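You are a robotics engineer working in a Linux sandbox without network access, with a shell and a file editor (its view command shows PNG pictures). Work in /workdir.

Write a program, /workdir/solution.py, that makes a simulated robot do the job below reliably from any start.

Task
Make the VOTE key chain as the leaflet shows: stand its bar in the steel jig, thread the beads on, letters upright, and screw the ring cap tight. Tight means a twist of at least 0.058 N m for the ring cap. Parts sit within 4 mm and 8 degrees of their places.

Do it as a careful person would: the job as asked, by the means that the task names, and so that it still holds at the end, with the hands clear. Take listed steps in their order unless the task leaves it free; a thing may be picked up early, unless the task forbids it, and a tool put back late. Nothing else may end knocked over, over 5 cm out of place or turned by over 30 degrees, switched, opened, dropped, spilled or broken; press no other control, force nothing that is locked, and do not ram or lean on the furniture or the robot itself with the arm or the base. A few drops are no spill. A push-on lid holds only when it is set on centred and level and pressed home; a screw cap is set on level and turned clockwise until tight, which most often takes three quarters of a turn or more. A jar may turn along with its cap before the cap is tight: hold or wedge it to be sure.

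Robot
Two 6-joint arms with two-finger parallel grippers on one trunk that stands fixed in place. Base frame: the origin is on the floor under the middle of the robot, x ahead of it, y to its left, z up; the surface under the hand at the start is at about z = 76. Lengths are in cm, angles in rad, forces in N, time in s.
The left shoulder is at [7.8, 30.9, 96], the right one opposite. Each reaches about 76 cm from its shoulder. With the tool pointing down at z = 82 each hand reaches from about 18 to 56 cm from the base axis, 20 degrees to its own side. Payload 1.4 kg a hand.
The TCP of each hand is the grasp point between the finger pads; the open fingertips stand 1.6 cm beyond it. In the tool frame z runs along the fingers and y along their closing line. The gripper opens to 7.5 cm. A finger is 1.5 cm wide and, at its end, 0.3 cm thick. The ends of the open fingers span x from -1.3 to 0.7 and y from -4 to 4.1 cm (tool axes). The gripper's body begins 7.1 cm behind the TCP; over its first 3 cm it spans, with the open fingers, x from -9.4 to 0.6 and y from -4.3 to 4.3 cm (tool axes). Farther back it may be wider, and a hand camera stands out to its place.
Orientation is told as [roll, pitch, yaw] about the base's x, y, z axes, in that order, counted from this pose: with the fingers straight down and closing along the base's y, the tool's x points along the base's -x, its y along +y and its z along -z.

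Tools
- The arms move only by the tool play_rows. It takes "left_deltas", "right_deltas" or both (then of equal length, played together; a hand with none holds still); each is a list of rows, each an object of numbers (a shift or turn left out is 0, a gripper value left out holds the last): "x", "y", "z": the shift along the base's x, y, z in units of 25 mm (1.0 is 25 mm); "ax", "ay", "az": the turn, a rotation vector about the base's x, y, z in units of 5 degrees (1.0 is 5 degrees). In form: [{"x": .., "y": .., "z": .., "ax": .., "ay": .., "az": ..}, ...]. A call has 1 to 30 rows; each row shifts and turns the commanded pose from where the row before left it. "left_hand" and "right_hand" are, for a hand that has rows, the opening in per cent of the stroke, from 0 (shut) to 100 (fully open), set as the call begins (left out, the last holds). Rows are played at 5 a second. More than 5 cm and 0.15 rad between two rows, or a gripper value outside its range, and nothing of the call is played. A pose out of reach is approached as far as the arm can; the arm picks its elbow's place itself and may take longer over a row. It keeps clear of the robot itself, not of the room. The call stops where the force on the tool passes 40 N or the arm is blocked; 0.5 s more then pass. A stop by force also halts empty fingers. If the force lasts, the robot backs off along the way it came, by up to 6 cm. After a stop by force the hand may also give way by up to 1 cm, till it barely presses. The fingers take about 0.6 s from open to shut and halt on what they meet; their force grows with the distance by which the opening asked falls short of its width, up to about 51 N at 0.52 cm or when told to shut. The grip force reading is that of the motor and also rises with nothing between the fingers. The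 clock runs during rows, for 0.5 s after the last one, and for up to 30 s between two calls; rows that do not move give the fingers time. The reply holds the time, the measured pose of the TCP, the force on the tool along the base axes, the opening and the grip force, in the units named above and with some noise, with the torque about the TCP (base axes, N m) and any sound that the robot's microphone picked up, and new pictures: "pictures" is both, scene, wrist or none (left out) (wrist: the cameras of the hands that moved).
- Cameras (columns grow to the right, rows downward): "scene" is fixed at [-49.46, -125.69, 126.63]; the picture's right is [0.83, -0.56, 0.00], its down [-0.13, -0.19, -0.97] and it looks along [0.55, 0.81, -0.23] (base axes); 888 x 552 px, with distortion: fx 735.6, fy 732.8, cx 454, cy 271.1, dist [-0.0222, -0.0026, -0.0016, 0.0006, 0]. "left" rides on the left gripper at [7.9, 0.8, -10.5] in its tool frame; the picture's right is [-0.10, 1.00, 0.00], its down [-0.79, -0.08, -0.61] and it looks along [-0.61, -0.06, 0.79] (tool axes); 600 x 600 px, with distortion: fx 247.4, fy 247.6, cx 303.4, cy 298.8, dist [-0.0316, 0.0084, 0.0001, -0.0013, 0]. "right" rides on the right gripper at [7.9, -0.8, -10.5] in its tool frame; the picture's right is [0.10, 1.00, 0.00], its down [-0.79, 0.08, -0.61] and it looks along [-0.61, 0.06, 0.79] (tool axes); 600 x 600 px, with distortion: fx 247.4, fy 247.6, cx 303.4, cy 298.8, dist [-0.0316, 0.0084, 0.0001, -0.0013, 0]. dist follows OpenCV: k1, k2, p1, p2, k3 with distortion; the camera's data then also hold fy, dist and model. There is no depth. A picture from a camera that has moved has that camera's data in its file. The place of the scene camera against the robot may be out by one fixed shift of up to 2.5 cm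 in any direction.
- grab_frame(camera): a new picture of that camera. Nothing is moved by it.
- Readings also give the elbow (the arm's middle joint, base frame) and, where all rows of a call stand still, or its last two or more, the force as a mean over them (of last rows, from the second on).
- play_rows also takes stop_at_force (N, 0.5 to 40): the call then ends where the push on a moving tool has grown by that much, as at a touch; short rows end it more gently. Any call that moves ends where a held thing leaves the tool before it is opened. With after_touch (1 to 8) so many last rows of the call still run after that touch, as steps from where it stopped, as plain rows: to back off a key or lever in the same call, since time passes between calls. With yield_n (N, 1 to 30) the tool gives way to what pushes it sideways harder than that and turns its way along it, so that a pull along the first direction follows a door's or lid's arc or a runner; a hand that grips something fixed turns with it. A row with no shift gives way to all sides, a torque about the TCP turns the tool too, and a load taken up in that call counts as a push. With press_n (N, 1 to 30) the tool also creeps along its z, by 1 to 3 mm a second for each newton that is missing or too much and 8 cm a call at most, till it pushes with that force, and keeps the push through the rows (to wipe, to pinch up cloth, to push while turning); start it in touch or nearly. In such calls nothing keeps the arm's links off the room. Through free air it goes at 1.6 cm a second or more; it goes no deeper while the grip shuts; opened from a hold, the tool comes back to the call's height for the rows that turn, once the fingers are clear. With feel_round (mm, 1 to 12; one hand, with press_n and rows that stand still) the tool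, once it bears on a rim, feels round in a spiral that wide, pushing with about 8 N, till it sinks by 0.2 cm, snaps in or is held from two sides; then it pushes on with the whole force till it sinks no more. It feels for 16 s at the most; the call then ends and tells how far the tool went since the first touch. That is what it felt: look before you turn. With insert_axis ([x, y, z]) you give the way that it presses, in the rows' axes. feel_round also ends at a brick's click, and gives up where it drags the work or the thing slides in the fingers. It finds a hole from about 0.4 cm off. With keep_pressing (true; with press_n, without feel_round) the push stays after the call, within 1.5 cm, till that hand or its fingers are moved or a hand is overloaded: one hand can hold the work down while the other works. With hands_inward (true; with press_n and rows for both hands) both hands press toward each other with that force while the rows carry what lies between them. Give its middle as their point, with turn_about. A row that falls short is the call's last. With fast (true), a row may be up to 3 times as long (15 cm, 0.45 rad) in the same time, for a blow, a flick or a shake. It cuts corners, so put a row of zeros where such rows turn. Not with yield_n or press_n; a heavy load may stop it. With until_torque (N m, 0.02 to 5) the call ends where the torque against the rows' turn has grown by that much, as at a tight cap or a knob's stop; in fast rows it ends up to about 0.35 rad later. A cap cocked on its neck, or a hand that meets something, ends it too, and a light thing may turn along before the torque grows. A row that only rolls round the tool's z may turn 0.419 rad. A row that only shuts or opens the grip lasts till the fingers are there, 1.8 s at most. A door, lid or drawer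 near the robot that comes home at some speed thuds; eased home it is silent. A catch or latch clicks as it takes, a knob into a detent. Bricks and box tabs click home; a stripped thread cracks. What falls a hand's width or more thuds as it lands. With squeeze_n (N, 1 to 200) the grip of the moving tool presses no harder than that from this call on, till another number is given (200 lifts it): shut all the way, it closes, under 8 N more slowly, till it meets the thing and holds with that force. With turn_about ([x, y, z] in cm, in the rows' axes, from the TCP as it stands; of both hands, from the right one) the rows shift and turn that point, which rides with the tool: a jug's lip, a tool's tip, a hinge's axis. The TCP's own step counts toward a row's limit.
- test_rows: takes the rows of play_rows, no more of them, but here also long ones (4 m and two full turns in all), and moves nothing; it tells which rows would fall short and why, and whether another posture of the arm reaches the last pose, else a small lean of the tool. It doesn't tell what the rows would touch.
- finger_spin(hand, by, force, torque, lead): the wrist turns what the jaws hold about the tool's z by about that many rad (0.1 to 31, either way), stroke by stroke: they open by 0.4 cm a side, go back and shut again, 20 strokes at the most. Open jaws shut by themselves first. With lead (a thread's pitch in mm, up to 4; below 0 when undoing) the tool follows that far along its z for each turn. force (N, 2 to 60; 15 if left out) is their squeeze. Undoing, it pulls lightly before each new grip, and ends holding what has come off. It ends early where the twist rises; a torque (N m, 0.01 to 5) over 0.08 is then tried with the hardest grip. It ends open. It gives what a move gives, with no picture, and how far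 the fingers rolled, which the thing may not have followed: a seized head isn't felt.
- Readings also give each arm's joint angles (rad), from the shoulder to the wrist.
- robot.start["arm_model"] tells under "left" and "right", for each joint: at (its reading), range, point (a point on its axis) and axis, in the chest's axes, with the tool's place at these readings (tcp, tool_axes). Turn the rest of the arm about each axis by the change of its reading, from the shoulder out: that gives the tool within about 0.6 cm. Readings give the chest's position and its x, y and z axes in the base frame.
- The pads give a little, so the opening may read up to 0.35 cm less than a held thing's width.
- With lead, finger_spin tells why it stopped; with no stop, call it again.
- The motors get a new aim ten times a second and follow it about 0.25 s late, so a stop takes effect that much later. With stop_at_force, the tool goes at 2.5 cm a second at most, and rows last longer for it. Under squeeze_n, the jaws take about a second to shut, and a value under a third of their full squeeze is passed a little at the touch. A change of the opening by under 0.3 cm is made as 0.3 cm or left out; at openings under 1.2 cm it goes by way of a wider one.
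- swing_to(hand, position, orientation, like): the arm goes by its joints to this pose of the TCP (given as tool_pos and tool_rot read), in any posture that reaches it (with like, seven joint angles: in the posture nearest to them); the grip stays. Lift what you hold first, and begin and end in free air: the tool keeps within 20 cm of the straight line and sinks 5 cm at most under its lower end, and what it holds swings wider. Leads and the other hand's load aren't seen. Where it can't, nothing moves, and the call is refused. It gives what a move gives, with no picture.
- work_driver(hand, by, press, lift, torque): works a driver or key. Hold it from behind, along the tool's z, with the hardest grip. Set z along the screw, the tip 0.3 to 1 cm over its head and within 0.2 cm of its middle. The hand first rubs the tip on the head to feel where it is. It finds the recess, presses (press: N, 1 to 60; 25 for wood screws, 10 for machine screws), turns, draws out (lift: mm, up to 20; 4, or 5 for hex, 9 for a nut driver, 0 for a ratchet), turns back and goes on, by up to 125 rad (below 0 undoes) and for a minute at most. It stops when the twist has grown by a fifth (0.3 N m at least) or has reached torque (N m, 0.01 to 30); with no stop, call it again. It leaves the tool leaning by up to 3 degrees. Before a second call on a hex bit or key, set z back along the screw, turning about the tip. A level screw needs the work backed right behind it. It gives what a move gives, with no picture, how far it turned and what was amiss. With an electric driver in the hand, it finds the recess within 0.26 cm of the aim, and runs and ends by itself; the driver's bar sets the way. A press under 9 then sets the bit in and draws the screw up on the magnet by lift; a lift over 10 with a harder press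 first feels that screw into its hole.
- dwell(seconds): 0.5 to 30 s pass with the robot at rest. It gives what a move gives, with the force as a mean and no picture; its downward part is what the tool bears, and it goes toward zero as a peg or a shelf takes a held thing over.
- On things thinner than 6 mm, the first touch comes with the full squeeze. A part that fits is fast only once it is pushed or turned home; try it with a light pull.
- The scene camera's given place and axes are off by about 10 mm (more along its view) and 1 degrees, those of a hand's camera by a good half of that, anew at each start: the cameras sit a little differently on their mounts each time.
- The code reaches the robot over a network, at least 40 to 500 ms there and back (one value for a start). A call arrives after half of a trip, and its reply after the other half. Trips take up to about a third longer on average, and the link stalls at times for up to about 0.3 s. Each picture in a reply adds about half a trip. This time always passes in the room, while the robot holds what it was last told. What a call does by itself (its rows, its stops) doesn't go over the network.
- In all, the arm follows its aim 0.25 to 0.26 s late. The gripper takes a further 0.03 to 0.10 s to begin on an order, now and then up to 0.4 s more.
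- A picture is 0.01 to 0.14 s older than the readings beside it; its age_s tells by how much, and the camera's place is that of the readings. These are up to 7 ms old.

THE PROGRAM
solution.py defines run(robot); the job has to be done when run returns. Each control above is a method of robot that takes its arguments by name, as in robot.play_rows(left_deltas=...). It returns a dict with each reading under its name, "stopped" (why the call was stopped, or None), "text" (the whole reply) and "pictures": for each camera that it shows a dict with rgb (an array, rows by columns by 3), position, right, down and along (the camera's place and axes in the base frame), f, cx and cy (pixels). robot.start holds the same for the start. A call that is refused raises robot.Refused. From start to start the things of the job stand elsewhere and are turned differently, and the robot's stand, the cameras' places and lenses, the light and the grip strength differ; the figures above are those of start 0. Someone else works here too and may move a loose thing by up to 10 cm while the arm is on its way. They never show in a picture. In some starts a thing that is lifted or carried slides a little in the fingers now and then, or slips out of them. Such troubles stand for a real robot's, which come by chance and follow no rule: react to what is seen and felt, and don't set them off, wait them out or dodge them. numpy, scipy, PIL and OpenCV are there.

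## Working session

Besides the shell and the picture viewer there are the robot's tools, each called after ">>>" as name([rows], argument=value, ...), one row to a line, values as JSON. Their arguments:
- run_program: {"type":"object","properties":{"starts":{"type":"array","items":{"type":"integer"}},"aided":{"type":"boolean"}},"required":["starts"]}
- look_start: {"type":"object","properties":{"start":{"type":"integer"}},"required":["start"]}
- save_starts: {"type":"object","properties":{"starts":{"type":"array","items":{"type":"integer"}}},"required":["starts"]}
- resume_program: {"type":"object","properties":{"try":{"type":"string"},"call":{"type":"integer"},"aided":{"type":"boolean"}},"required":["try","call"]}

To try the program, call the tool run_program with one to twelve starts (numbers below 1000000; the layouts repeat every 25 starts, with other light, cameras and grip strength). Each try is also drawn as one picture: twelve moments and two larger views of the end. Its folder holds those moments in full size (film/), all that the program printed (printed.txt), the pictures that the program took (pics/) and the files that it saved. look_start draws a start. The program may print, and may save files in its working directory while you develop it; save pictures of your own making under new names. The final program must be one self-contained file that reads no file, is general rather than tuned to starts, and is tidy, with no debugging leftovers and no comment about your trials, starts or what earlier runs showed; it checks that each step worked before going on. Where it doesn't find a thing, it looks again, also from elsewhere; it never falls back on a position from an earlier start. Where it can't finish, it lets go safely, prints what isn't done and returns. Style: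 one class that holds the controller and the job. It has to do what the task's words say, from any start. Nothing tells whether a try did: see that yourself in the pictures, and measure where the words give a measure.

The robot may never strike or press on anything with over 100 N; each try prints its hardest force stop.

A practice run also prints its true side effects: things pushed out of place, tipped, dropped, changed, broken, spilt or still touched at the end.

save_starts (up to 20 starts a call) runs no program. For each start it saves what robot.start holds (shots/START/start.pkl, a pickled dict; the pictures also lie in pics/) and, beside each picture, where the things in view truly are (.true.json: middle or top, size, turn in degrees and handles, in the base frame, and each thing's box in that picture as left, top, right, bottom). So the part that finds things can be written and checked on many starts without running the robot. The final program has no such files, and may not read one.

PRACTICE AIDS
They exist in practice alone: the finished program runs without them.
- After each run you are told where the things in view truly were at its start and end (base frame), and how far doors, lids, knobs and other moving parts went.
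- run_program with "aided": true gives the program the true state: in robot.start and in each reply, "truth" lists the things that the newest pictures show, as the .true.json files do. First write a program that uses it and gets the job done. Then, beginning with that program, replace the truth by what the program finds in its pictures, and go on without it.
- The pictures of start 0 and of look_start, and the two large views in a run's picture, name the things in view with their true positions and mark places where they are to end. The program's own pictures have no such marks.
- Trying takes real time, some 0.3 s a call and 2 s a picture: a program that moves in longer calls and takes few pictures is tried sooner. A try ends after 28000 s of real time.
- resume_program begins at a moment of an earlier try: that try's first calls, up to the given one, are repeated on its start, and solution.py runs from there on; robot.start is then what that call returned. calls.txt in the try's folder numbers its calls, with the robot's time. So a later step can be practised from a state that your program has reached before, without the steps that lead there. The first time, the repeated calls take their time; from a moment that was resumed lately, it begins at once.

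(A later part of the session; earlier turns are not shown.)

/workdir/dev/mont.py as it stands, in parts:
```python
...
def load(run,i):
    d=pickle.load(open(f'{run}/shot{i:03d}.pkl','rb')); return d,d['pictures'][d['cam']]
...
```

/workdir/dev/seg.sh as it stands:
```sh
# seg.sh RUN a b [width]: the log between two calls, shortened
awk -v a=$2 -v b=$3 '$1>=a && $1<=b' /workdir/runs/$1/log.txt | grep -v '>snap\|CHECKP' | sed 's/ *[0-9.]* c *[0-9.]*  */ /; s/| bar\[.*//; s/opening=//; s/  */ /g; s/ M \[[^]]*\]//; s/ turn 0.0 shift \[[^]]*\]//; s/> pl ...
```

>>> run_program(starts=[112,120,100,108,121,119], aided=true)

```text
start 112: the program ran to its end; ended at 1160 s after 562 calls; force stops 0; side effects: none; picture: runs/040_start112/film.png
truly, at the start (base frame, cm): beading jig middle [45.2, -28.7, 77.1], turned 100.0 degrees; key chain bar middle [48.6, -13.8, 83.2], turned -90.0 degrees; round bead middle [47.9, -6.0, 77.5], turned -104.0 degrees; gold e bead middle [39.2, -15.8, 76.8], turned -62.0 degrees; red t bead middle [40.8, 9.8, 76.8], turned -148.0 degrees; silver o bead middle [49.4, 8.3, 77.6], turned 157.0 degrees; blue v bead middle [43.4, -0.6, 77.6], turned -96.0 degrees; round bead middle [39.5, -7.8, 76.7], turned -179.0 degrees; ring cap middle [45.3, -12.2, 77.3], turned -62.0 degrees; stir stick middle [48.4, 48.2, 76.1], turned -94.0 degrees; key chain leaflet middle [60.6, -15.5, 90.5], turned -90.0 degrees; stir stick middle [51.6, 49.0, 76.1], turned -89.0 degrees; bead board middle [46.0, -4.0, 77.0], turned -90.0 degrees; stir stick middle [54.8, 48.2, 76.1], turned -92.0 degrees; stir stick middle [58.0, 49.0, 76.1], turned -87.0 degrees
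truly, at the end (base frame, cm): beading jig middle [45.2, -28.7, 77.1], turned 100.0 degrees; key chain bar middle [45.2, -28.7, 83.2], turned -81.0 degrees; round bead middle [45.3, -28.7, 79.9], turned -151.0 degrees; gold e bead middle [45.2, -28.8, 81.4], turned 102.0 degrees; red t bead middle [45.2, -28.8, 83.1], turned 102.0 degrees; silver o bead middle [45.3, -28.7, 84.8], turned 102.0 degrees; blue v bead middle [45.2, -28.8, 86.5], turned -78.0 degrees; round bead middle [45.2, -28.8, 88.1], turned -136.0 degrees; ring cap middle [45.2, -28.7, 90.9], turned -54.0 degrees; stir stick middle [48.4, 48.2, 76.1], turned -94.0 degrees; stir stick middle [51.6, 49.0, 76.1], turned -89.0 degrees; stir stick middle [54.8, 48.2, 76.1], turned -92.0 degrees; stir stick middle [58.0, 49.0, 76.1], turned -87.0 degrees; key chain leaflet middle [60.6, -15.5, 90.5], turned -90.0 degrees; mixing cup middle [70.0, 40.0, 80.3], turned -90.0 degrees
truly, parts that move: kitchen scale tare button slides from 0 (shut) to 2 (open) mm: -0 at the start, -0 to -0 on the way, -0 at the end; charm mould left edge turns from 0 (shut) to 80 (open) degrees: 0 at the start, 0 to 0 on the way, 0 at the end; charm mould right edge turns from 0 (shut) to 80 (open) degrees: -0 at the start, -0 to -0 on the way, -0 at the end; letter mould left edge turns from 0 (shut) to 80 (open) degrees: 0 at the start, 0 to 0 on the way, 0 at the end
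Trouble: the E could not be taken where it was.
mounted 8 tight True
calls 562 t 1160 cpu 226

start 120: the program ran to its end; ended at 886 s after 449 calls; force stops 0; side effects: none; picture: runs/040_start120/film.png
truly, at the start (base frame, cm): beading jig middle [48.0, -23.3, 77.1], turned 52.0 degrees; key chain bar middle [48.6, -8.8, 83.2], turned -90.0 degrees; round bead middle [45.0, -6.9, 77.5], turned -97.0 degrees; gold e bead middle [52.5, 14.4, 76.8], turned 24.0 degrees; red t bead middle [40.6, 14.7, 76.8], turned -56.0 degrees; silver o bead middle [38.6, -6.0, 76.8], turned -106.0 degrees; blue v bead middle [39.7, 10.4, 76.8], turned -2.0 degrees; round bead middle [43.4, -2.0, 77.5], turned -90.0 degrees; ring cap middle [39.4, -0.4, 76.8], turned -74.0 degrees; key chain leaflet middle [61.0, -10.0, 90.5], turned -90.0 degrees; stir stick middle [48.4, 53.2, 76.1], turned -94.0 degrees; bead board middle [46.0, 1.0, 77.0], turned -90.0 degrees; stir stick middle [51.6, 54.0, 76.1], turned -89.0 degrees; stir stick middle [54.8, 53.2, 76.1], turned -92.0 degrees; stir stick middle [58.0, 54.0, 76.1], turned -87.0 degrees
truly, at the end (base frame, cm): beading jig middle [48.0, -23.3, 77.1], turned 52.0 degrees; key chain bar middle [48.0, -23.3, 83.2], turned -39.0 degrees; round bead middle [48.0, -23.3, 79.9], turned 8.0 degrees; gold e bead middle [48.0, -23.3, 81.4], turned 51.0 degrees; red t bead middle [48.0, -23.3, 83.1], turned -41.0 degrees; silver o bead middle [48.0, -23.3, 84.8], turned -40.0 degrees; blue v bead middle [48.0, -23.3, 86.5], turned 51.0 degrees; round bead middle [48.0, -23.4, 88.1], turned 22.0 degrees; ring cap middle [48.0, -23.3, 90.9], turned 4.0 degrees; stir stick middle [54.8, 53.2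, 76.1], turned -92.0 degrees; stir stick middle [58.0, 54.0, 76.1], turned -87.0 degrees; key chain leaflet middle [61.0, -10.0, 90.5], turned -90.0 degrees; mixing cup middle [70.0, 45.0, 80.3], turned -90.0 degrees; coaster mould middle [70.0, -48.5, 76.8], turned -90.0 degrees
truly, parts that move: kitchen scale tare button slides from 0 (shut) to 2 (open) mm: -0 at the start, -0 to -0 on the way, -0 at the end; charm mould right edge turns from 0 (shut) to 80 (open) degrees: -0 at the start, -0 to -0 on the way, -0 at the end; letter mould left edge turns from 0 (shut) to 80 (open) degrees: 0 at the start, 0 to 0 on the way, 0 at the end
mounted 8 tight True
calls 449 t 886 cpu 175

start 100: the program ran to its end; ended at 832 s after 402 calls; force stops 0; side effects: none; picture: runs/040_start100/film.png
truly, at the start (base frame, cm): beading jig middle [38.4, -24.1, 77.1], turned 35.0 degrees; key chain bar middle [43.6, -8.8, 83.2], turned -90.0 degrees; round bead middle [34.6, 6.6, 76.7], turned 167.0 degrees; gold e bead middle [39.9, 14.9, 76.8], turned -82.0 degrees; red t bead middle [38.4, 10.8, 77.6], turned -85.0 degrees; silver o bead middle [44.8, 7.3, 77.6], turned -11.0 degrees; blue v bead middle [38.4, 4.4, 77.6], turned -96.0 degrees; round bead middle [34.6, -4.6, 76.7], turned 80.0 degrees; ring cap middle [47.3, -7.9, 76.6], turned -14.0 degrees; key chain leaflet middle [56.0, -10.0, 90.5], turned -90.0 degrees; bead board middle [41.0, 1.0, 77.0], turned -90.0 degrees; kitchen scale tare button middle [60.9, 21.5, 77.9], slid to -0.0 (shut 0.0, open 0.2); resin l letter middle [66.9, -7.4, 76.6], turned -90.0 degrees
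truly, at the end (base frame, cm): beading jig middle [38.4, -24.1, 77.1], turned 35.0 degrees; key chain bar middle [38.4, -24.1, 83.2], turned -57.0 degrees; round bead middle [38.4, -24.1, 88.1], turned -155.0 degrees; gold e bead middle [38.4, -24.1, 81.4], turned -145.0 degrees; red t bead middle [38.4, -24.1, 83.1], turned -56.0 degrees; silver o bead middle [38.4, -24.1, 84.8], turned -55.0 degrees; blue v bead middle [38.4, -24.1, 86.5], turned -55.0 degrees; round bead middle [38.4, -24.1, 79.9], turned 118.0 degrees; ring cap middle [38.4, -24.1, 90.9], turned 56.0 degrees; coaster mould middle [65.0, -48.5, 76.8], turned -90.0 degrees; key chain leaflet middle [56.0, -10.0, 90.5], turned -90.0 degrees; kitchen scale middle [69.5, 27.0, 76.9], turned -90.0 degrees; silver key clip middle [40.5, -81.1, 76.2], turned -90.0 degrees
truly, parts that move: kitchen scale tare button slides from 0 (shut) to 2 (open) mm: -0 at the start, -0 to -0 on the way, -0 at the end; charm mould left edge turns from 0 (shut) to 80 (open) degrees: 0 at the start, 0 to 0 on the way, 0 at the end; charm mould right edge turns from 0 (shut) to 80 (open) degrees: -0 at the start, -0 to -0 on the way, -0 at the end; letter mould left edge turns from 0 (shut) to 80 (open) degrees: 0 at the start, 0 to 0 on the way, 0 at the end; letter mould right edge turns from 0 (shut) to 80 (open) degrees: 0 at the start, 0 to 0 on the way, 0 at the end
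mounted 8 tight True
calls 402 t 832 cpu 167

start 108: the program ran to its end; ended at 1215 s after 643 calls; force stops 0; side effects: none; picture: runs/040_start108/film.png
truly, at the start (base frame, cm): beading jig middle [45.4, -7.4, 77.1], turned 2.0 degrees; key chain bar middle [48.6, 1.2, 83.2], turned -90.0 degrees; round bead middle [37.4, 18.2, 76.8], turned 131.0 degrees; gold e bead middle [46.1, 6.0, 77.6], turned 170.0 degrees; red t bead middle [49.8, 24.8, 76.8], turned 66.0 degrees; silver o bead middle [53.7, 19.4, 76.8], turned -92.0 degrees; blue v bead middle [40.1, 14.7, 77.3], turned 144.0 degrees; round bead middle [37.0, 8.0, 76.7], turned -140.0 degrees; ring cap middle [47.9, 16.0, 77.3], turned -59.0 degrees; bead board middle [46.0, 11.0, 77.0], turned -90.0 degrees; key chain leaflet middle [60.1, -7.0, 90.5], turned -91.0 degrees; kitchen scale tare button middle [65.9, 31.5, 77.9], slid to -0.0 (shut 0.0, open 0.2)
truly, at the end (base frame, cm): beading jig middle [45.4, -7.4, 77.1], turned 2.0 degrees; key chain bar middle [45.4, -7.4, 83.2], turned -88.0 degrees; round bead middle [45.3, -7.4, 88.1], turned 62.0 degrees; gold e bead middle [45.3, -7.4, 81.4], turned -84.0 degrees; red t bead middle [45.3, -7.4, 83.1], turned 95.0 degrees; silver o bead middle [45.3, -7.4, 84.8], turned -175.0 degrees; blue v bead middle [45.3, -7.4, 86.5], turned 95.0 degrees; round bead middle [45.4, -7.4, 79.9], turned -29.0 degrees; ring cap middle [45.4, -7.4, 90.9], turned -65.0 degrees; silver key clip middle [45.5, -71.1, 76.2], turned -90.0 degrees; bead board middle [46.0, 10.6, 77.0], turned -90.0 degrees; kitchen scale tare button middle [65.9, 31.5, 77.9], slid to -0.0 (shut 0.0, open 0.2); brass key clip middle [44.5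, -75.6, 76.2], turned -90.0 degrees; art brush middle [64.5, -59.0, 76.5], turned -88.0 degrees; coaster mould middle [70.0, -38.5, 76.8], turned -90.0 degrees
truly, parts that move: kitchen scale tare button slides from 0 (shut) to 2 (open) mm: -0 at the start, -0 to -0 on the way, -0 at the end; letter mould left edge turns from 0 (shut) to 80 (open) degrees: 0 at the start, 0 to 0 on the way, 0 at the end; letter mould right edge turns from 0 (shut) to 80 (open) degrees: 0 at the start, 0 to 0 on the way, 0 at the end; charm mould left edge turns from 0 (shut) to 80 (open) degrees: 0 at the start, 0 to 0 on the way, 0 at the end
mounted 8 tight True
calls 643 t 1215 cpu 214

start 121: the program ran to its end; ended at 1498 s after 775 calls; force stops 0; side effects: none; picture: runs/040_start121/film.png
truly, at the start (base frame, cm): beading jig middle [52.5, -25.0, 77.1], turned -90.0 degrees; key chain bar middle [53.6, -13.8, 83.2], turned -90.0 degrees; round bead middle [54.5, -8.9, 77.5], turned 150.0 degrees; gold e bead middle [44.6, -5.2, 76.8], turned -69.0 degrees; red t bead middle [49.0, 9.2, 77.3], turned 128.0 degrees; silver o bead middle [55.7, 3.0, 77.6], turned -30.0 degrees; blue v bead middle [55.3, 10.8, 76.8], turned -108.0 degrees; round bead middle [50.4, -6.5, 77.5], turned 95.0 degrees; ring cap middle [51.5, 4.5, 77.3], turned -94.0 degrees; bead board middle [51.0, -4.0, 77.0], turned -90.0 degrees; stir stick middle [53.4, 48.2, 76.1], turned -94.0 degrees; stir stick middle [56.6, 49.0, 76.1], turned -89.0 degrees; key chain leaflet middle [65.3, -12.8, 90.5], turned -90.0 degrees; stir stick middle [59.8, 48.2, 76.1], turned -92.0 degrees; stir stick middle [63.0, 49.0, 76.1], turned -87.0 degrees
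truly, at the end (base frame, cm): beading jig middle [52.5, -25.0, 77.1], turned -90.0 degrees; key chain bar middle [52.5, -25.0, 83.2], turned -92.0 degrees; round bead middle [52.5, -25.1, 79.9], turned -142.0 degrees; gold e bead middle [52.5, -25.1, 81.4], turned 0.0 degrees; red t bead middle [52.5, -25.1, 83.1], turned 0.0 degrees; silver o bead middle [52.5, -25.1, 84.8], turned -89.0 degrees; blue v bead middle [52.5, -25.1, 86.5], turned -171.0 degrees; round bead middle [52.5, -25.1, 88.1], turned 134.0 degrees; ring cap middle [52.5, -25.0, 90.9], turned 120.0 degrees; stir stick middle [53.4, 48.2, 76.1], turned -94.0 degrees; stir stick middle [56.6, 49.0, 76.1], turned -89.0 degrees; stir stick middle [59.8, 48.2, 76.1], turned -92.0 degrees; stir stick middle [63.0, 49.0, 76.1], turned -87.0 degrees; key chain leaflet middle [65.3, -12.8, 90.5], turned -90.0 degrees
truly, parts that move: kitchen scale tare button slides from 0 (shut) to 2 (open) mm: -0 at the start, -0 to -0 on the way, -0 at the end; charm mould right edge turns from 0 (shut) to 80 (open) degrees: -0 at the start, -0 to -0 on the way, -0 at the end; letter mould left edge turns from 0 (shut) to 80 (open) degrees: 0 at the start, 0 to 0 on the way, 0 at the end; charm mould left edge turns from 0 (shut) to 80 (open) degrees: 0 at the start, 0 to 0 on the way, 0 at the end; letter mould right edge turns from 0 (shut) to 80 (open) degrees: 0 at the start, 0 to 0 on the way, 0 at the end
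Trouble: the first round could not be taken where it was.
Trouble: the T isn't in the fingers as it should be.
/workdir/dev/wrap.py:115: RuntimeWarning: invalid value encountered in arccos
  return '%s%s y%s t%s err%s dyaw%.0f tilt%.0f'%(n,np.array(t['centre']),t.get('yaw'),t.get('tilt'),np.round((mid(n,T)-apply(j.G,t['centre']))*10,1),np.degrees(wrap(heading(T[:3,0])-heading(j.G[:3,0])-rad(t.get('yaw') or 0),np.pi/2)),np.degrees(np.arccos(min(1,T[2,2]))))
mounted 8 tight True
calls 775 t 1498 cpu 331

start 119: the program ran to its end; ended at 832 s after 432 calls; force stops 0; side effects: none; picture: runs/040_start119/film.png
truly, at the start (base frame, cm): beading jig middle [42.5, -15.0, 77.1], turned -90.0 degrees; key chain bar middle [43.6, -3.8, 83.2], turned -90.0 degrees; round bead middle [35.9, 19.9, 76.7], turned 126.0 degrees; gold e bead middle [43.6, 3.0, 77.6], turned -102.0 degrees; red t bead middle [34.6, 13.7, 76.8], turned -32.0 degrees; silver o bead middle [42.1, 19.5, 76.8], turned -90.0 degrees; blue v bead middle [38.4, 9.4, 77.6], turned -96.0 degrees; round bead middle [45.0, 10.8, 77.5], turned 75.0 degrees; ring cap middle [36.5, 3.4, 77.1], turned 90.0 degrees; bead board middle [41.0, 6.0, 77.0], turned -90.0 degrees; key chain leaflet middle [55.1, -6.1, 90.5], turned -90.0 degrees; kitchen scale tare button middle [60.9, 26.5, 77.9], slid to -0.0 (shut 0.0, open 0.2); resin l letter middle [66.9, -2.3, 76.6], turned -90.0 degrees; charm mould left edge middle [69.5, -11.8, 76.2], turned to 0.0 degrees (shut 0.0, open 80.0); letter mould right edge middle [69.4, -1.8, 76.5], turned to 0.0 degrees (shut 0.0, open 80.0); letter mould left edge middle [69.3, 11.6, 76.5], turned to 0.0 degrees (shut 0.0, open 80.0)
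truly, at the end (base frame, cm): beading jig middle [42.5, -15.0, 77.1], turned -90.0 degrees; key chain bar middle [42.5, -15.0, 83.2], turned -91.0 degrees; round bead middle [42.5, -15.0, 88.1], turned 113.0 degrees; gold e bead middle [42.5, -15.0, 81.4], turned -91.0 degrees; red t bead middle [42.4, -15.0, 83.1], turned -2.0 degrees; silver o bead middle [42.5, -15.0, 84.8], turned -91.0 degrees; blue v bead middle [42.5, -15.0, 86.5], turned -91.0 degrees; round bead middle [42.5, -15.1, 79.9], turned 147.0 degrees; ring cap middle [42.5, -15.0, 90.9], turned -12.0 degrees; coaster mould middle [65.0, -43.5, 76.8], turned -90.0 degrees; silver key clip middle [40.5, -76.1, 76.2], turned -90.0 degrees; silver key clip gate middle [41.6, -76.4, 76.2], turned to -0.0 degrees (shut 0.0, open 30.0); kitchen scale tare button middle [60.9, 26.5, 77.9], slid to -0.0 (shut 0.0, open 0.2); art brush middle [59.5, -64.0, 76.5], turned -88.0 degrees; key chain leaflet middle [55.1, -6.1, 90.5], turned -90.0 degrees
truly, parts that move: kitchen scale tare button slides from 0 (shut) to 2 (open) mm: -0 at the start, -0 to -0 on the way, -0 at the end; charm mould left edge turns from 0 (shut) to 80 (open) degrees: 0 at the start, 0 to 0 on the way, 0 at the end; letter mould right edge turns from 0 (shut) to 80 (open) degrees: 0 at the start, 0 to 0 on the way, 0 at the end; letter mould left edge turns from 0 (shut) to 80 (open) degrees: 0 at the start, 0 to 0 on the way, 0 at the end; charm mould right edge turns from 0 (shut) to 80 (open) degrees: -0 at the start, -0 to -0 on the way, -0 at the end; silver key clip gate turns from 0 (shut) to 30 (open) degrees: -0 at the start, -0 to -0 on the way, -0 at the end
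mounted 8 tight True
calls 432 t 832 cpu 146
```

```bash
cd /workdir
grep -a -n '!!\|square_up\|turn_cube\|TRUTH\|  thread\|set_cap\|screw_cap' runs/040_start121/log.txt | cut -c1-620
```

```text
295: 145  300.6 c106.4     TRUTH jig[ 52.5 -25.   77.1] y-90.0 t0 err[-0.  -0.9  0. ] dyaw1 tilt0 | bar[ 52.5 -25.   83.2] y-89.0 t0 err[-0.  -0.9  0. ] dyaw-0 tilt0
296: 145  300.6 c106.4  thread first round
318: 151  335.5 c128.2    !! RuntimeError('the first round could not be taken where it was') @ thread>fetch>pick>take_hold
355: 222  462.6 c184.3  thread first round
425: 247  530.8 c203.0     TRUTH jig[ 52.5 -25.   77.1] y-90.0 t0 err[ 0. -1.  0.] dyaw-0 tilt0 | bar[ 52.5 -25.   83.2] y-90.0 t0 err[ 0. -1. -0.] dyaw-0 tilt0 | first round[ 52.5 -25.1  79.9] y-141.0 t0 err[ 0.1  0.  -0. ] dyaw-6 tilt0
426: 247  530.8 c203.0  thread E
529: 281  583.7 c206.8     TRUTH jig[ 52.5 -25.   77.1] y-90.0 t0 err[ 0. -1.  0.] dyaw-0 tilt0 | bar[ 52.5 -25.   83.2] y-90.0 t0 err[ 0. -1. -0.] dyaw-0 tilt0 | first round[ 52.5 -25.   79.9] y-141.0 t0 err[ 0. -1. -0.] dyaw-6 tilt0 | E[ 52.5 -25.   81.4] y2.0 t0 err[ 0.  -1.   0.5] dyaw-0 tilt0
530: 281  583.7 c206.8  square_up E
542: 288  605.0 c209.5     TRUTH jig[ 52.5 -25.   77.1] y-90.0 t0 err[ 0. -1.  0.] dyaw-0 tilt0 | bar[ 52.5 -25.   83.2] y-90.0 t0 err[ 0. -1. -0.] dyaw-0 tilt0 | first round[ 52.5 -25.   79.9] y-141.0 t0 err[ 0. -1. -0.] dyaw-6 tilt0 | E[ 52.5 -25.   81.4] y2.0 t0 err[ 0.  -1.   0.5] dyaw-0 tilt0
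543: 288  605.0 c209.5  thread T
584: 302  621.8 c211.0    !! RuntimeError("the T isn't in the fingers as it should be") @ thread>fetch>pick>see_load
643: 385  793.0 c266.5  square_up E
644: 385  793.0 c266.5     TRUTH jig[ 52.5 -25.   77.1] y-90.0 t0 err[-0.1 -0.7  0. ] dyaw-0 tilt0 | bar[ 52.5 -25.   83.2] y-90.0 t0 err[-0.1 -0.7 -0. ] dyaw-0 tilt0 | first round[ 52.5 -25.   79.9] y-141.0 t0 err[-0.1 -0.7 -0. ] dyaw-6 tilt0 | E[ 52.5 -25.   81.4] y2.0 t0 err[-0.1 -0.7  0.5] dyaw-0 tilt0
645: 385  793.0 c266.5  thread T
704: 406  831.3 c269.0     TRUTH jig[ 52.5 -25.   77.1] y-90.0 t0 err[-0.1 -0.7  0. ] dyaw-0 tilt0 | bar[ 52.5 -25.   83.2] y-90.0 t0 err[-0.1 -0.7 -0. ] dyaw-0 tilt0 | first round[ 52.5 -25.   79.9] y-141.0 t0 err[-0.1 -0.7 -0. ] dyaw-6 tilt0 | E[ 52.5 -25.   81.4] y2.0 t0 err[-0.1 -0.7  0.5] dyaw-0 tilt0 | T[ 52.4 -25.   83.1] y2.0 t0 err[ 0.9 -0.7  0.5] dyaw2 tilt0
705: 406  831.3 c269.0  square_up T
718: 414  858.7 c272.0     TRUTH jig[ 52.5 -25.   77.1] y-90.0 t0 err[-0.1 -0.7  0. ] dyaw-0 tilt0 | bar[ 52.5 -25.   83.2] y-90.0 t0 err[-0.1 -0.7 -0. ] dyaw-0 tilt0 | first round[ 52.5 -25.   79.9] y-141.0 t0 err[-0.1 -0.7 -0. ] dyaw-6 tilt0 | E[ 52.5 -25.   81.4] y2.0 t0 err[-0.1 -0.7  0.5] dyaw-0 tilt0 | T[ 52.4 -25.   83.1] y2.0 t0 err[ 0.9 -0.7  0.5] dyaw1 tilt0
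719: 414  858.7 c272.0  thread O
778: 435  893.5 c274.1     TRUTH jig[ 52.5 -25.   77.1] y-90.0 t0 err[-0.1 -0.7  0. ] dyaw-0 tilt0 | bar[ 52.5 -25.   83.2] y-90.0 t0 err[-0.1 -0.7 -0. ] dyaw-0 tilt0 | first round[ 52.5 -25.   79.9] y-141.0 t0 err[-0.1 -0.7 -0. ] dyaw-6 tilt0 | E[ 52.5 -25.   81.4] y2.0 t0 err[-0.1 -0.7  0.5] dyaw-0 tilt0 | T[ 52.4 -25.   83.1] y2.0 t0 err[ 0.9 -0.7  0.5] dyaw1 tilt0 | O[ 52.5 -25.   84.8] y-87.0 t0 err[-0.1 -0.7  0.5] dyaw-2 tilt180
779: 435  893.5 c274.1  square_up O
792: 443  916.1 c276.4     TRUTH jig[ 52.5 -25.   77.1] y-90.0 t0 err[-0.1 -0.7  0. ] dyaw-0 tilt0 | bar[ 52.5 -25.   83.2] y-90.0 t0 err[-0.1 -0.7 -0. ] dyaw-0 tilt0 | first round[ 52.5 -25.   79.9] y-141.0 t0 err[-0.1 -0.7 -0. ] dyaw-6 tilt0 | E[ 52.5 -25.   81.4] y2.0 t0 err[-0.1 -0.7  0.5] dyaw-0 tilt0 | T[ 52.4 -25.   83.1] y2.0 t0 err[ 0.9 -0.7  0.5] dyaw1 tilt0 | O[ 52.5 -25.   84.8] y-87.0 t0 err[-0.1 -0.7  0.5] dyaw-1 tilt180
793: 443  916.1 c276.4  thread V
910: 488  998.9 c286.3     TRUTH jig[ 52.5 -25.   77.1] y-90.0 t0 err[-0.1 -0.7  0. ] dyaw-0 tilt0 | bar[ 52.5 -25.   83.2] y-90.0 t0 err[-0.1 -0.7 -0. ] dyaw-0 tilt0 | first round[ 52.5 -25.   79.9] y-141.0 t0 err[-0.1 -0.7 -0. ] dyaw-6 tilt0 | E[ 52.5 -25.   81.4] y2.0 t0 err[-0.1 -0.7  0.5] dyaw-0 tilt0 | T[ 52.4 -25.   83.1] y2.0 t0 err[ 0.9 -0.7  0.5] dyaw1 tilt0 | O[ 52.5 -25.   84.8] y-87.0 t0 err[-0.1 -0.7  0.5] dyaw-1 tilt180 | V[ 52.4 -25.   86.5] y-178.0 t0 err[ 0.9 -0.7  0.5] dyaw1 tilt0
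911: 488  998.9 c286.3  square_up V
924: 496 1024.3 c289.3     TRUTH jig[ 52.5 -25.   77.1] y-90.0 t0 err[-0.1 -0.7  0. ] dyaw-0 tilt0 | bar[ 52.5 -25.   83.2] y-90.0 t0 err[-0.1 -0.7 -0. ] dyaw-0 tilt0 | first round[ 52.5 -25.   79.9] y-141.0 t0 err[-0.1 -0.7 -0. ] dyaw-6 tilt0 | E[ 52.5 -25.   81.4] y2.0 t0 err[-0.1 -0.7  0.5] dyaw-0 tilt0 | T[ 52.4 -25.   83.1] y2.0 t0 err[ 0.9 -0.7  0.5] dyaw1 tilt0 | O[ 52.5 -25.   84.8] y-87.0 t0 err[-0.1 -0.7  0.5] dyaw-1 tilt180 | V[ 52.4 -25.   86.5] y-178.0 t0 err[ 0.9 -0.7  0.5] dyaw1 tilt0
925: 496 1024.3 c289.3  thread last round
1002: 522 1062.8 c296.3     TRUTH jig[ 52.5 -25.   77.1] y-90.0 t0 err[-0.1 -0.7  0. ] dyaw-0 tilt0 | bar[ 52.5 -25.   83.2] y-90.0 t0 err[-0.1 -0.7 -0. ] dyaw-0 tilt0 | first round[ 52.5 -25.   79.9] y-141.0 t0 err[-0.1 -0.7 -0. ] dyaw-6 tilt0 | E[ 52.5 -25.   81.4] y2.0 t0 err[-0.1 -0.7  0.5] dyaw-0 tilt0 | T[ 52.4 -25.   83.1] y2.0 t0 err[ 0.9 -0.7  0.5] dyaw1 tilt0 | O[ 52.4 -25.   84.8] y-87.0 t0 err[ 0.9 -0.7  0.5] dyaw-1 tilt180 | V[ 52.5 -24.9  86.5] y-169.0 t0 err[-0.1 -1.7  0.5] dyaw-8 tilt0 | last round[ 52.5 -25.   88.1] y133.0 t0 err[-0.1 -0.7  0. ] dyaw-11 tilt0
1003: 522 1062.8 c296.3  set_cap
1155: 577 1161.3 c317.5  CHECKPOINT set_cap8_577 call 577
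1156: 577 1161.3 c317.5     TRUTH jig[ 52.5 -25.   77.1] y-90.0 t0 err[-0.1 -0.7  0. ] dyaw-0 tilt0 | bar[ 52.5 -25.   83.2] y-89.0 t0 err[-0.1 -0.7 -0. ] dyaw-1 tilt0 | first round[ 52.5 -25.1  79.9] y-140.0 t0 err[-0.   0.3 -0. ] dyaw-7 tilt0 | E[ 52.5 -25.1  81.4] y2.0 t0 err[-0.   0.3  0.5] dyaw-0 tilt0 | T[ 52.4 -25.   83.1] y2.0 t0 err[ 0.9 -0.7  0.5] dyaw1 tilt0 | O[ 52.4 -25.1  84.8] y-87.0 t0 err[1.  0.3 0.5] dyaw-1 tilt180 | V[ 52.5 -25.   86.5] y-169.0 t0 err[-0.1 -0.7  0.5] dyaw-8 tilt0 | last round[ 52.5 -25.   88.1] y133.0 t0 err[-0.1 -0.7  0. ] dyaw-11 tilt0 | cap[ 52.5 -25.   91.2] y154.0 t0 err[-
1157: 577 1161.3 c317.5  screw_cap
1644: 774 1495.3 c330.5     TRUTH jig[ 52.5 -25.   77.1] y-90.0 t0 err[-0.1 -0.7  0. ] dyaw-0 tilt0 | bar[ 52.5 -25.   83.2] y-92.0 t0 err[-0.1 -0.7 -0. ] dyaw2 tilt0 | first round[ 52.5 -25.1  79.9] y-142.0 t0 err[-0.   0.3 -0. ] dyaw-5 tilt0 | E[ 52.5 -25.1  81.4] y0.0 t0 err[-0.   0.3  0.5] dyaw2 tilt0 | T[ 52.5 -25.1  83.1] y0.0 t0 err[-0.   0.3  0.5] dyaw3 tilt0 | O[ 52.5 -25.1  84.8] y-89.0 t0 err[-0.   0.3  0.5] dyaw1 tilt180 | V[ 52.5 -25.1  86.5] y-171.0 t0 err[-0.   0.3  0.5] dyaw-6 tilt0 | last round[ 52.5 -25.1  88.1] y134.0 t0 err[-0.   0.3  0. ] dyaw-12 tilt0 | cap[ 52.5 -25.   90.9] y120.0 t0 err[-
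```

```bash
cd /workdir; bash dev/seg.sh 040_start121 496 523 220
```

```text
 496 fit ov226 cube_model('V',) r s=0.53 rda [ 0. -1.33 0. ]
 496 fit ov227 cube_model('V',) r s=0.53 rda [ 1.16 -0.51 0. ]
 496 fit ov228 cube_model('V',) r s=0.59 rda [-0.84 0.16 -0. ]
 496 TRUTH jig[ 52.5 -25. 77.1] y-90.0 t0 err[-0.1 -0.7 0. ] dyaw-0 tilt0 
 496 thread last round
 496 fetch last round list48 92.30
 496 plan last round list48 92.30 set True
 496 = plan {key=(right,(waist,28)) grasp={key=(waist,28) 3.00 cost=0.00} to=[[ 51.51 -26.86 88.35] z[-0. -0. 1.]] final=True}
 496 pick last round right {key=(waist,28) 3.00 cost=0.00}
 496 take_hold last round right {key=(waist,28) 3.00 cost=0.00} 4.50 35.00
 497 r 16 {'right_hand': 40.0} p [50.07 -5.88 83.46] tr [ 1 -1 0] F [1.1 0.3 1.4] w 2.94 0.2 
 497 close_in last round right [[49.62 -8.32 78.65] z[ 0.5 -0.06 -0.87]]
 497 confirm last round right 0.70
 498 fit ov229 round_model r s=0.61 rda [-0.28 -0. -0. ]
 498 truth last round[50.5 -6.7 77.5] y95.0 t0 err[-0.6 0.5 0.4] dyaw-10 tilt0 
 499 r 4 p [50.11 -6.04 81.23] tr [ 1 0 -2] F [-0.4 0.8 1. ] w 2.94 0.1 
 499 confirm last round right
 500 fit ov230 round_model r s=0.62 rda [-0.42 -0.32 0. ]
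 500 truth last round[50.5 -6.7 77.5] y95.0 t0 err[-0.6 0.5 0.4] dyaw-10 tilt0 
 501 r 6 p [50.24 -6.17 79.06] tr [ 0 1 -3] F [-0.3 1.2 2.2] w 2.94 0.0 
 501 confirm last round right 0.25
 502 fit ov231 round_model r s=0.44 rda [-0.16 0.21 0. ]
 502 truth last round[50.5 -6.7 77.5] y95.0 t0 err[-0.6 0.5 0.4] dyaw-10 tilt0 
 502 = close_in True
 503 r 1 {'squeeze_n': 5.0, 'right_hand': 0.0} p [50.34 -6.06 79.08] tr [-1 0 -3] F [-2. -0.2 2.9] w 1.71 3.4 
 504 r 1 {'squeeze_n': 35.0, 'right_hand': 0.0} p [50.35 -6. 79.11] tr [-1 -1 -3] F [3.7 2.3 3. ] w 1.64 34.0 
 505 r 7 p [50.18 -5.89 81.79] tr [ 2 -1 1] F [ 2.3 2. -1.5] w 1.64 33.8 
 505 see_load right
 506 fit ov232 round_model r s=0.46 rda [0.52 0.51 0. ]
 506 = see_load {hand=right}
 506 truth last round[50.4 -6.6 80.1] y96.0 t0 err[-0.9 2.2 1.7] dyaw-11 tilt1 
 506 = fetch (right,[[ 51.51 -26.86 88.35] z[-0. -0. 1.]])
 506 feed right [[ 51.51 -26.86 90.3 ] z[-0. -0. 1.]] [[ 51.51 -26.86 88.35] z[-0. -0. 1.]] {} 1.10 0.60 0.14
 507 r 12 p [ 52.23 -25.6 93.92] tr [1 3 0] F [-0.6 0.8 -0.2] w 1.64 34.3 
 507 post_observer right [ 51.51 -26.86 90.6 ] ([[ 51.27 -27.06 91.48] z[ 0.43 0.25 -0.87]],[[ 51.27 -27.06 93.48] z[ 0.43 0.25 -0.87]],[[ 51.27 -27.06 89.53] z[ 0.43 0.25 -0.87]])
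 508 l 28 p [ 50.68 -14.12 98.28] tr [ 0 -2 -3] F [-5.5 4.1 -0.7] w 2.57 0.1 
 509 r 4 p [ 52.34 -25.48 93.14] tr [ 0 2 -3] F [ 0. -0.2 1.6] w 1.64 33.5 
 509 sight_load right {} True
 509 see_load right
 510 fit ov233 round_model r s=0.45 rda [-0.1 -0.16 -0. ]
 510 = see_load {hand=right}
 510 truth last round[ 52.6 -25.3 91.5] y133.0 t1 err[-0.6 -0. 0.2] dyaw-11 tilt0 
 511 fit ov234 stack_model([(functool l s=0.50 rda [-0.18 -0.5 0.05]
 511 fit ov235 stack_model([(functool r s=0.45 rda [ 1.26 -0.26 0.04]
 511 fit ov236 past_finger(<function l s=0.61 rda [ 0.33 -0.01 -0.13]
 511 truth last round[ 52.6 -25.3 91.5] y133.0 t1 err[ 0.4 -0.8 0.3] dyaw-11 tilt0 
 512 r 4 p [ 52.16 -25.22 92.71] tr [ 0 2 -1] F [ 2.6 -0.5 1.8] w 1.64 33.7 
 512 sight_load right {} True
 512 see_load right
 513 fit ov237 round_model r s=0.46 rda [0.67 0. 0. ]
 513 = see_load {hand=right}
 513 truth last round[ 52.5 -25.1 91. ] y134.0 t1 err[-0.8 0.3 1.1] dyaw-12 tilt0 
 514 fit ov238 stack_model([(functool l s=0.50 rda [-0.18 -0.5 0.05]
 514 fit ov239 stack_model([(functool r s=0.41 rda [ 1.38 0.99 -0.14]
 514 fit ov240 past_finger(<function l s=0.64 rda [ 0.53 0.31 -0.21]
 514 truth last round[ 52.5 -25.1 91. ] y134.0 t1 err[-0.1 -1. 0.1] dyaw-12 tilt0 
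 515 r 11 p [ 52.31 -25.02 91.16] tr [-2 1 -4] F [0. 0.9 2.3] w 1.64 34.1 
 515 pushes_aside right {} True
 516 fit ov241 stack_model([(functool r s=0.45 rda [-0.76 -0.31 0.05]
 517 fit ov242 stack_model([(functool l s=0.49 rda [ 0.76 -0.31 0.02]
 517 = pushes_aside False
 518 r 3 {'stop_at_force': 20.0} p [ 52.27 -25.02 90.26] tr [-1 1 -3] F [ 2. -0.5 1. ] w 1.64 33.9 
 518 leave right True
 518 let_go right [[ 51.51 -26.86 88.1 ] z[0. 0. 1.]]
 519 r 1 {'right_hand': 36.0} p [ 52.27 -25.01 90.23] tr [-1 1 -3] F [-3.1 -0.8 0.3] w 2.73 0.0 
 519 withdraw right
 520 r 9 p [ 52.49 -24.91 94.18] tr [-2 1 -1] F [-1.1 0.4 -2.2] w 2.73 0.0 
 522 check_seated last round ({hand=right},{hand=left})
 522 TRUTH jig[ 52.5 -25. 77.1] y-90.0 t0 err[-0.1 -0.7 0. ] dyaw-0 tilt0 
 522 set_cap
 522 fetch cap list24 91.60 (right,left)
 522 plan cap list24 91.60 set True
 522 = plan {key=(right,(barrel,14,6)) grasp={key=(barrel,14,6) 2.48 cost=0.00} to=[[ 44. -34. 76.8] z[-0. -0.99 -0.14]] final=False}
 522 pick cap right {key=(barrel,14,6) 2.48 cost=0.00}
 522 take_hold cap right {key=(barrel,14,6) 2.48 cost=0.00} 4.50 35.00
 522 park left
 523 l 24 p [28.9 42.29 96.15] tr [-1 2 3] F [2.7 0.7 1.1] w 2.57 0.0 
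```

```bash
cd /workdir; cat dev/vw.py; cat dev/ov.py; ls runs/040_start121 | tr '\n' ' ' | cut -c1-1500
```

```text
# vw.py RUN call.. [-z half]: dumped views (rotated upright, cropped round the fingers) -> tmp/a.jpg
import sys,pickle,cv2,numpy as np
sys.path.insert(0,'/workdir/dev'); from main import *
run=sys.argv[1]; full='-f' in sys.argv; ims=[]
for c in [a for a in sys.argv[2:] if a[0]!='-']:
    d=pickle.load(open('/workdir/runs/%s/v%04d.pkl'%(run,int(c)),'rb')); im=cv2.imdecode(d['view']['rgb'],1)
    if not full: im=cv2.resize(im[160:400,180:420],None,fx=1.75,fy=1.75,interpolation=cv2.INTER_CUBIC)
    im=np.ascontiguousarray(im[::-1,::-1,::-1]); cv2.putText(im,c+d['view']['hand'][0],(5,18),0,0.6,(0,200,255),2); ims.append(im)
n=2 if full else 3
while len(ims)%n and len(ims)>n: ims.append(ims[0]*0)
cv2.imwrite('/workdir/tmp/a.jpg',np.vstack([np.hstack(ims[i:i+n]) for i in range(0,len(ims),n)]))
import sys,glob,cv2,numpy as np
# ov.py RUN a b [RUN a b ...] -> tmp/a.jpg
ims=[]; A=sys.argv[1:]
for k in range(0,len(A),3):
    for i in range(int(A[k+1]),int(A[k+2])+1):
        f='/workdir/runs/%s/ov%03d.jpg'%(A[k],i); im=cv2.imread(f) if glob.glob(f) else None
        if im is not None: ims+=[im[:,x:x+220] for x in range(0,im.shape[1],220)]
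cols=min(6,len(ims))
while len(ims)%cols: ims.append(np.zeros_like(ims[0]))
cv2.imwrite('/workdir/tmp/a.jpg',np.vstack([np.hstack(ims[i:i+cols]) for i in range(0,len(ims),cols)]),[cv2.IMWRITE_JPEG_QUALITY,90])
calls.txt ck_set_cap8_577.pkl ck_stand_bar1_145.pkl ck_survey0_115.pkl ck_survey1_222.pkl ck_survey3_373.pkl ck_thread2_247.pkl ck_thread3_281.pkl ck_thread4_406.pkl ck_thread5_435.pkl ck_thread6_488.pkl ck_thread7_522.pkl film film.png log.txt ov001.jpg ov002.jpg ov003.jpg ov004.jpg ov005.jpg ov006.jpg ov007.jpg ov008.jpg ov009.jpg ov010.jpg ov011.jpg ov012.jpg ov013.jpg ov014.jpg ov015.jpg ov016.jpg ov017.jpg ov018.jpg ov019.jpg ov020.jpg ov021.jpg ov022.jpg ov023.jpg ov024.jpg ov025.jpg ov026.jpg ov027.jpg ov028.jpg ov029.jpg ov030.jpg ov031.jpg ov032.jpg ov033.jpg ov034.jpg ov035.jpg ov036.jpg ov037.jpg ov038.jpg ov039.jpg ov040.jpg ov041.jpg ov042.jpg ov043.jpg ov044.jpg ov045.jpg ov046.jpg ov047.jpg ov048.jpg ov049.jpg ov050.jpg ov051.jpg ov052.jpg ov053.jpg ov054.jpg ov055.jpg ov056.jpg ov057.jpg ov058.jpg ov059.jpg ov060.jpg ov061.jpg ov062.jpg ov063.jpg ov064.jpg ov065.jpg ov066.jpg ov067.jpg ov068.jpg ov069.jpg ov070.jpg ov071.jpg ov072.jpg ov073.jpg ov074.jpg ov075.jpg ov076.jpg ov077.jpg ov078.jpg ov079.jpg ov080.jpg ov081.jpg ov082.jpg ov083.jpg ov084.jpg ov085.jpg ov086.jpg ov087.jpg ov088.jpg ov089.jpg ov090.jpg ov091.jpg ov092.jpg ov093.jpg ov094.jpg ov095.jpg ov096.jpg ov097.jpg ov098.jpg ov099.jpg ov100.jpg ov101.jpg ov102.jpg ov103.jpg ov104.jpg ov105.jpg ov106.jpg ov107.jpg ov108.jpg ov109.jpg ov110.jpg ov111.jpg ov112.jpg ov113.jpg ov114.jpg ov115.jpg ov116.jpg ov117.jpg ov118.jpg ov119.jpg ov120.jpg ov121.jpg ov122.jpg ov123.jpg ov124.jpg ov125.jpg ov126
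```

```bash
cd /workdir; cat > tmp/yawtrace.py <<'E'
import sys,pickle,glob,numpy as np
sys.path.insert(0,'/workdir/dev'); from main import *
run=sys.argv[1]; a,b=int(sys.argv[2]),int(sys.argv[3])
for f in sorted(glob.glob('/workdir/runs/%s/v0*.pkl'%run)):
    c=int(f[-8:-4])
    if a<=c<=b:
        d=pickle.load(open(f,'rb'))
        print(c,d['view']['hand'][0],[(t['name'][:8],t['centre'],t.get('yaw'),t.get('tilt')) for t in d['truth'] if t['name'] in('blue v bead','round bead') and t['centre'][2]>85])
E
./py tmp/yawtrace.py 040_start121 496 530; ./py dev/vw.py 040_start121 514 516 517 521 522 2>&1 | tail -3; ls runs/040_start121/v05[012]*
```

```text
496 r [('blue v b', [52.4, -25.0, 86.5], -178.0, 0)]
498 r [('blue v b', [52.4, -25.0, 86.5], -178.0, 0)]
500 r [('blue v b', [52.4, -25.0, 86.5], -178.0, 0)]
502 r [('blue v b', [52.4, -25.0, 86.5], -178.0, 0)]
506 r [('blue v b', [52.4, -25.0, 86.5], -178.0, 0)]
510 r [('blue v b', [52.4, -25.0, 86.5], -178.0, 0), ('round be', [52.6, -25.3, 91.5], 133.0, 1)]
511 l [('blue v b', [52.4, -25.0, 86.5], -178.0, 0), ('round be', [52.6, -25.3, 91.5], 133.0, 1)]
513 r [('blue v b', [52.4, -25.0, 86.5], -178.0, 0), ('round be', [52.5, -25.1, 91.0], 134.0, 1)]
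514 l [('blue v b', [52.4, -25.0, 86.5], -178.0, 0), ('round be', [52.5, -25.1, 91.0], 134.0, 1)]
516 r [('blue v b', [52.5, -24.9, 86.5], -178.0, 1), ('round be', [52.6, -24.8, 89.5], 134.0, 1)]
517 l [('blue v b', [52.5, -24.9, 86.5], -178.0, 1), ('round be', [52.6, -24.8, 89.5], 134.0, 1)]
521 r [('blue v b', [52.5, -24.9, 86.5], -169.0, 0), ('round be', [52.5, -25.0, 88.1], 133.0, 0)]
522 l [('blue v b', [52.5, -24.9, 86.5], -169.0, 0), ('round be', [52.5, -25.0, 88.1], 133.0, 0)]
526 r [('blue v b', [52.5, -24.9, 86.5], -169.0, 0), ('round be', [52.5, -25.0, 88.1], 133.0, 0)]
528 r [('blue v b', [52.5, -24.9, 86.5], -169.0, 0), ('round be', [52.5, -25.0, 88.1], 133.0, 0)]
530 r [('blue v b', [52.5, -24.9, 86.5], -169.0, 0), ('round be', [52.5, -25.0, 88.1], 133.0, 0)]
runs/040_start121/v0500.pkl
runs/040_start121/v0502.pkl
runs/040_start121/v0506.pkl
runs/040_start121/v0510.pkl
runs/040_start121/v0511.pkl
runs/040_start121/v0513.pkl
runs/040_start121/v0514.pkl
runs/040_start121/v0516.pkl
runs/040_start121/v0517.pkl
runs/040_start121/v0521.pkl
runs/040_start121/v0522.pkl
runs/040_start121/v0526.pkl
runs/040_start121/v0528.pkl
```

```bash
cd /workdir; cat > dev/skews.py <<'E'
# skews.py RUN..: each cube's skew against the jig after every step, from the logs
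import sys,re,glob
for pat in sys.argv[1:]:
  for d in sorted(glob.glob('/workdir/runs/%s*'%pat)):
    H={k:[] for k in 'ETOV'}; bar=[]
    try: L=open(d+'/log.txt',errors='ignore').read().split('\n')
    except FileNotFoundError: continue
    for l in L:
        if 'TRUTH' not in l: continue
        Y={m[0].strip():float(m[1]) for m in re.findall(r'(?:TRUTH|\|) ([A-Za-z ]+)\[[^]]*\] y(-?[\d.]+)',l)}
        if 'jig' not in Y: continue
        w=lambda a:int((a-Y['jig']+45)%90-45)
        for k in H:
            if k in Y and (not H[k] or H[k][-1][1]!=w(Y[k])): H[k].append((len(Y)-1,w(Y[k])))
        if 'bar' in Y and (not bar or bar[-1][1]!=w(Y['bar'])): bar.append((len(Y)-1,w(Y['bar'])))
    print(d.split('/')[-1].ljust(13),' | '.join(k+' '+' '.join('%d:%d'%x for x in v) for k,v in H.items()),'| bar',' '.join('%d:%d'%x for x in bar))
E
python3 dev/skews.py 032 033 034 035 040
```

```text
032_start11   E 3:2 8:0 | T 4:2 8:0 | O 5:0 8:-2 | V 6:1 8:-1 | bar 1:0 2:1 5:0 6:1 8:-1
032_start14   E 3:22 3:3 8:4 | T 4:3 | O 5:3 8:4 | V 6:3 | bar 1:0
032_start4    E 3:3 8:0 | T 4:4 6:3 8:4 8:0 | O 5:2 8:-1 | V 6:-2 8:-6 | bar 1:0 8:-2
032_start5    E 3:3 8:1 | T 4:3 5:1 8:-1 | O 5:3 8:2 8:0 | V 6:2 8:-1 | bar 1:0 8:-2
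032_start7    E 3:2 8:1 | T 4:0 5:2 8:1 | O 5:3 8:4 8:3 | V 6:2 | bar 1:0
032_start9    E 3:2 8:1 | T 4:3 8:2 | O 5:4 8:3 | V 6:3 8:2 | bar 1:0 8:-1
033_start13   E 3:1 8:-2 | T 4:1 5:2 6:1 8:-2 | O 5:1 6:2 8:-1 | V 6:1 8:-2 | bar 1:-1 3:0 8:-2
033_start15   E 3:1 8:0 | T 4:1 8:0 | O 5:1 8:-1 | V 6:2 8:-1 | bar 1:0
033_start17   E 3:2 4:-1 | T 4:5 4:2 5:3 | O 5:2 | V 6:2 | bar 1:0 8:1
033_start22   E 3:2 8:-1 | T 4:2 8:-1 | O 5:2 8:3 8:-1 | V 6:2 8:3 8:-1 | bar 1:0 8:-2
033_start23   E 3:2 | T 4:2 5:3 8:2 | O 5:-1 5:2 6:1 6:2 8:1 | V 6:0 6:1 8:0 | bar 1:0
033_start24   E 3:2 8:-1 | T 4:2 8:-1 | O 5:2 8:-2 | V 6:2 8:-2 | bar 1:0 8:-1 8:-2
034_start25   E 3:2 8:-2 | T 4:2 8:3 8:-1 | O 5:3 8:4 8:0 | V 6:1 8:2 8:-2 | bar 1:0 8:1 8:-2
034_start26   E 3:-1 | T 4:3 | O 5:3 8:4 | V 6:3 | bar 1:0 8:1
034_start27   E 3:5 3:2 4:3 8:4 8:1 | T 4:2 8:3 8:0 | O 5:2 8:3 8:0 | V 6:3 8:0 | bar 1:0 3:-1 5:0 8:-2
034_start33   E 3:1 8:0 8:-2 | T 4:1 6:2 8:1 8:-1 | O 5:1 6:2 8:1 8:-2 | V 6:-1 8:-2 8:-4 | bar 1:0 8:-1 8:-2
034_start44   E 3:3 5:4 8:3 8:1 | T 4:2 5:1 8:-1 | O 5:7 5:3 8:2 8:0 | V 6:1 8:-2 | bar 1:0 8:-1
034_start45   E 3:2 8:-2 | T 4:3 6:4 8:0 | O 5:2 6:3 8:-1 | V 6:0 6:3 8:-2 | bar 1:0 8:-2
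035_start28   E  | T  | O  | V  | bar 
035_start31   E  | T  | O  | V  | bar 1:0
035_start35   E  | T  | O  | V  | bar 1:0
035_start37   E  | T  | O  | V  | bar 
035_start41   E 3:3 8:0 | T 4:3 8:-1 | O 5:2 8:-1 | V 6:2 8:-1 | bar 1:0 8:-2
035_start46   E 3:2 8:3 | T 4:2 8:7 | O 5:2 8:4 | V 6:1 8:3 | bar 1:0 8:-1
040_start100  E 3:2 8:0 | T 4:2 8:-1 | O 5:2 8:0 | V 6:2 8:0 | bar 1:0 8:-2
040_start108  E 3:2 3:3 8:4 | T 4:1 8:2 8:3 | O 5:1 8:2 8:3 | V 6:1 8:2 8:3 | bar 1:-1 2:0
040_start112  E 3:2 4:1 8:2 | T 4:1 8:2 | O 5:2 | V 6:2 | bar 1:0 8:-1
040_start119  E 3:3 5:2 8:-1 | T 4:1 8:-2 | O 5:2 8:-1 | V 6:2 8:-1 | bar 1:0 8:-1
040_start120  E 3:4 5:3 8:-1 | T 4:2 5:1 8:-3 | O 5:2 8:-2 | V 6:2 8:-1 | bar 1:0 8:-1
040_start121  E 3:2 8:0 | T 4:2 8:0 | O 5:3 8:1 | V 6:2 7:11 8:9 | bar 1:1 2:0 8:1 8:-2
```

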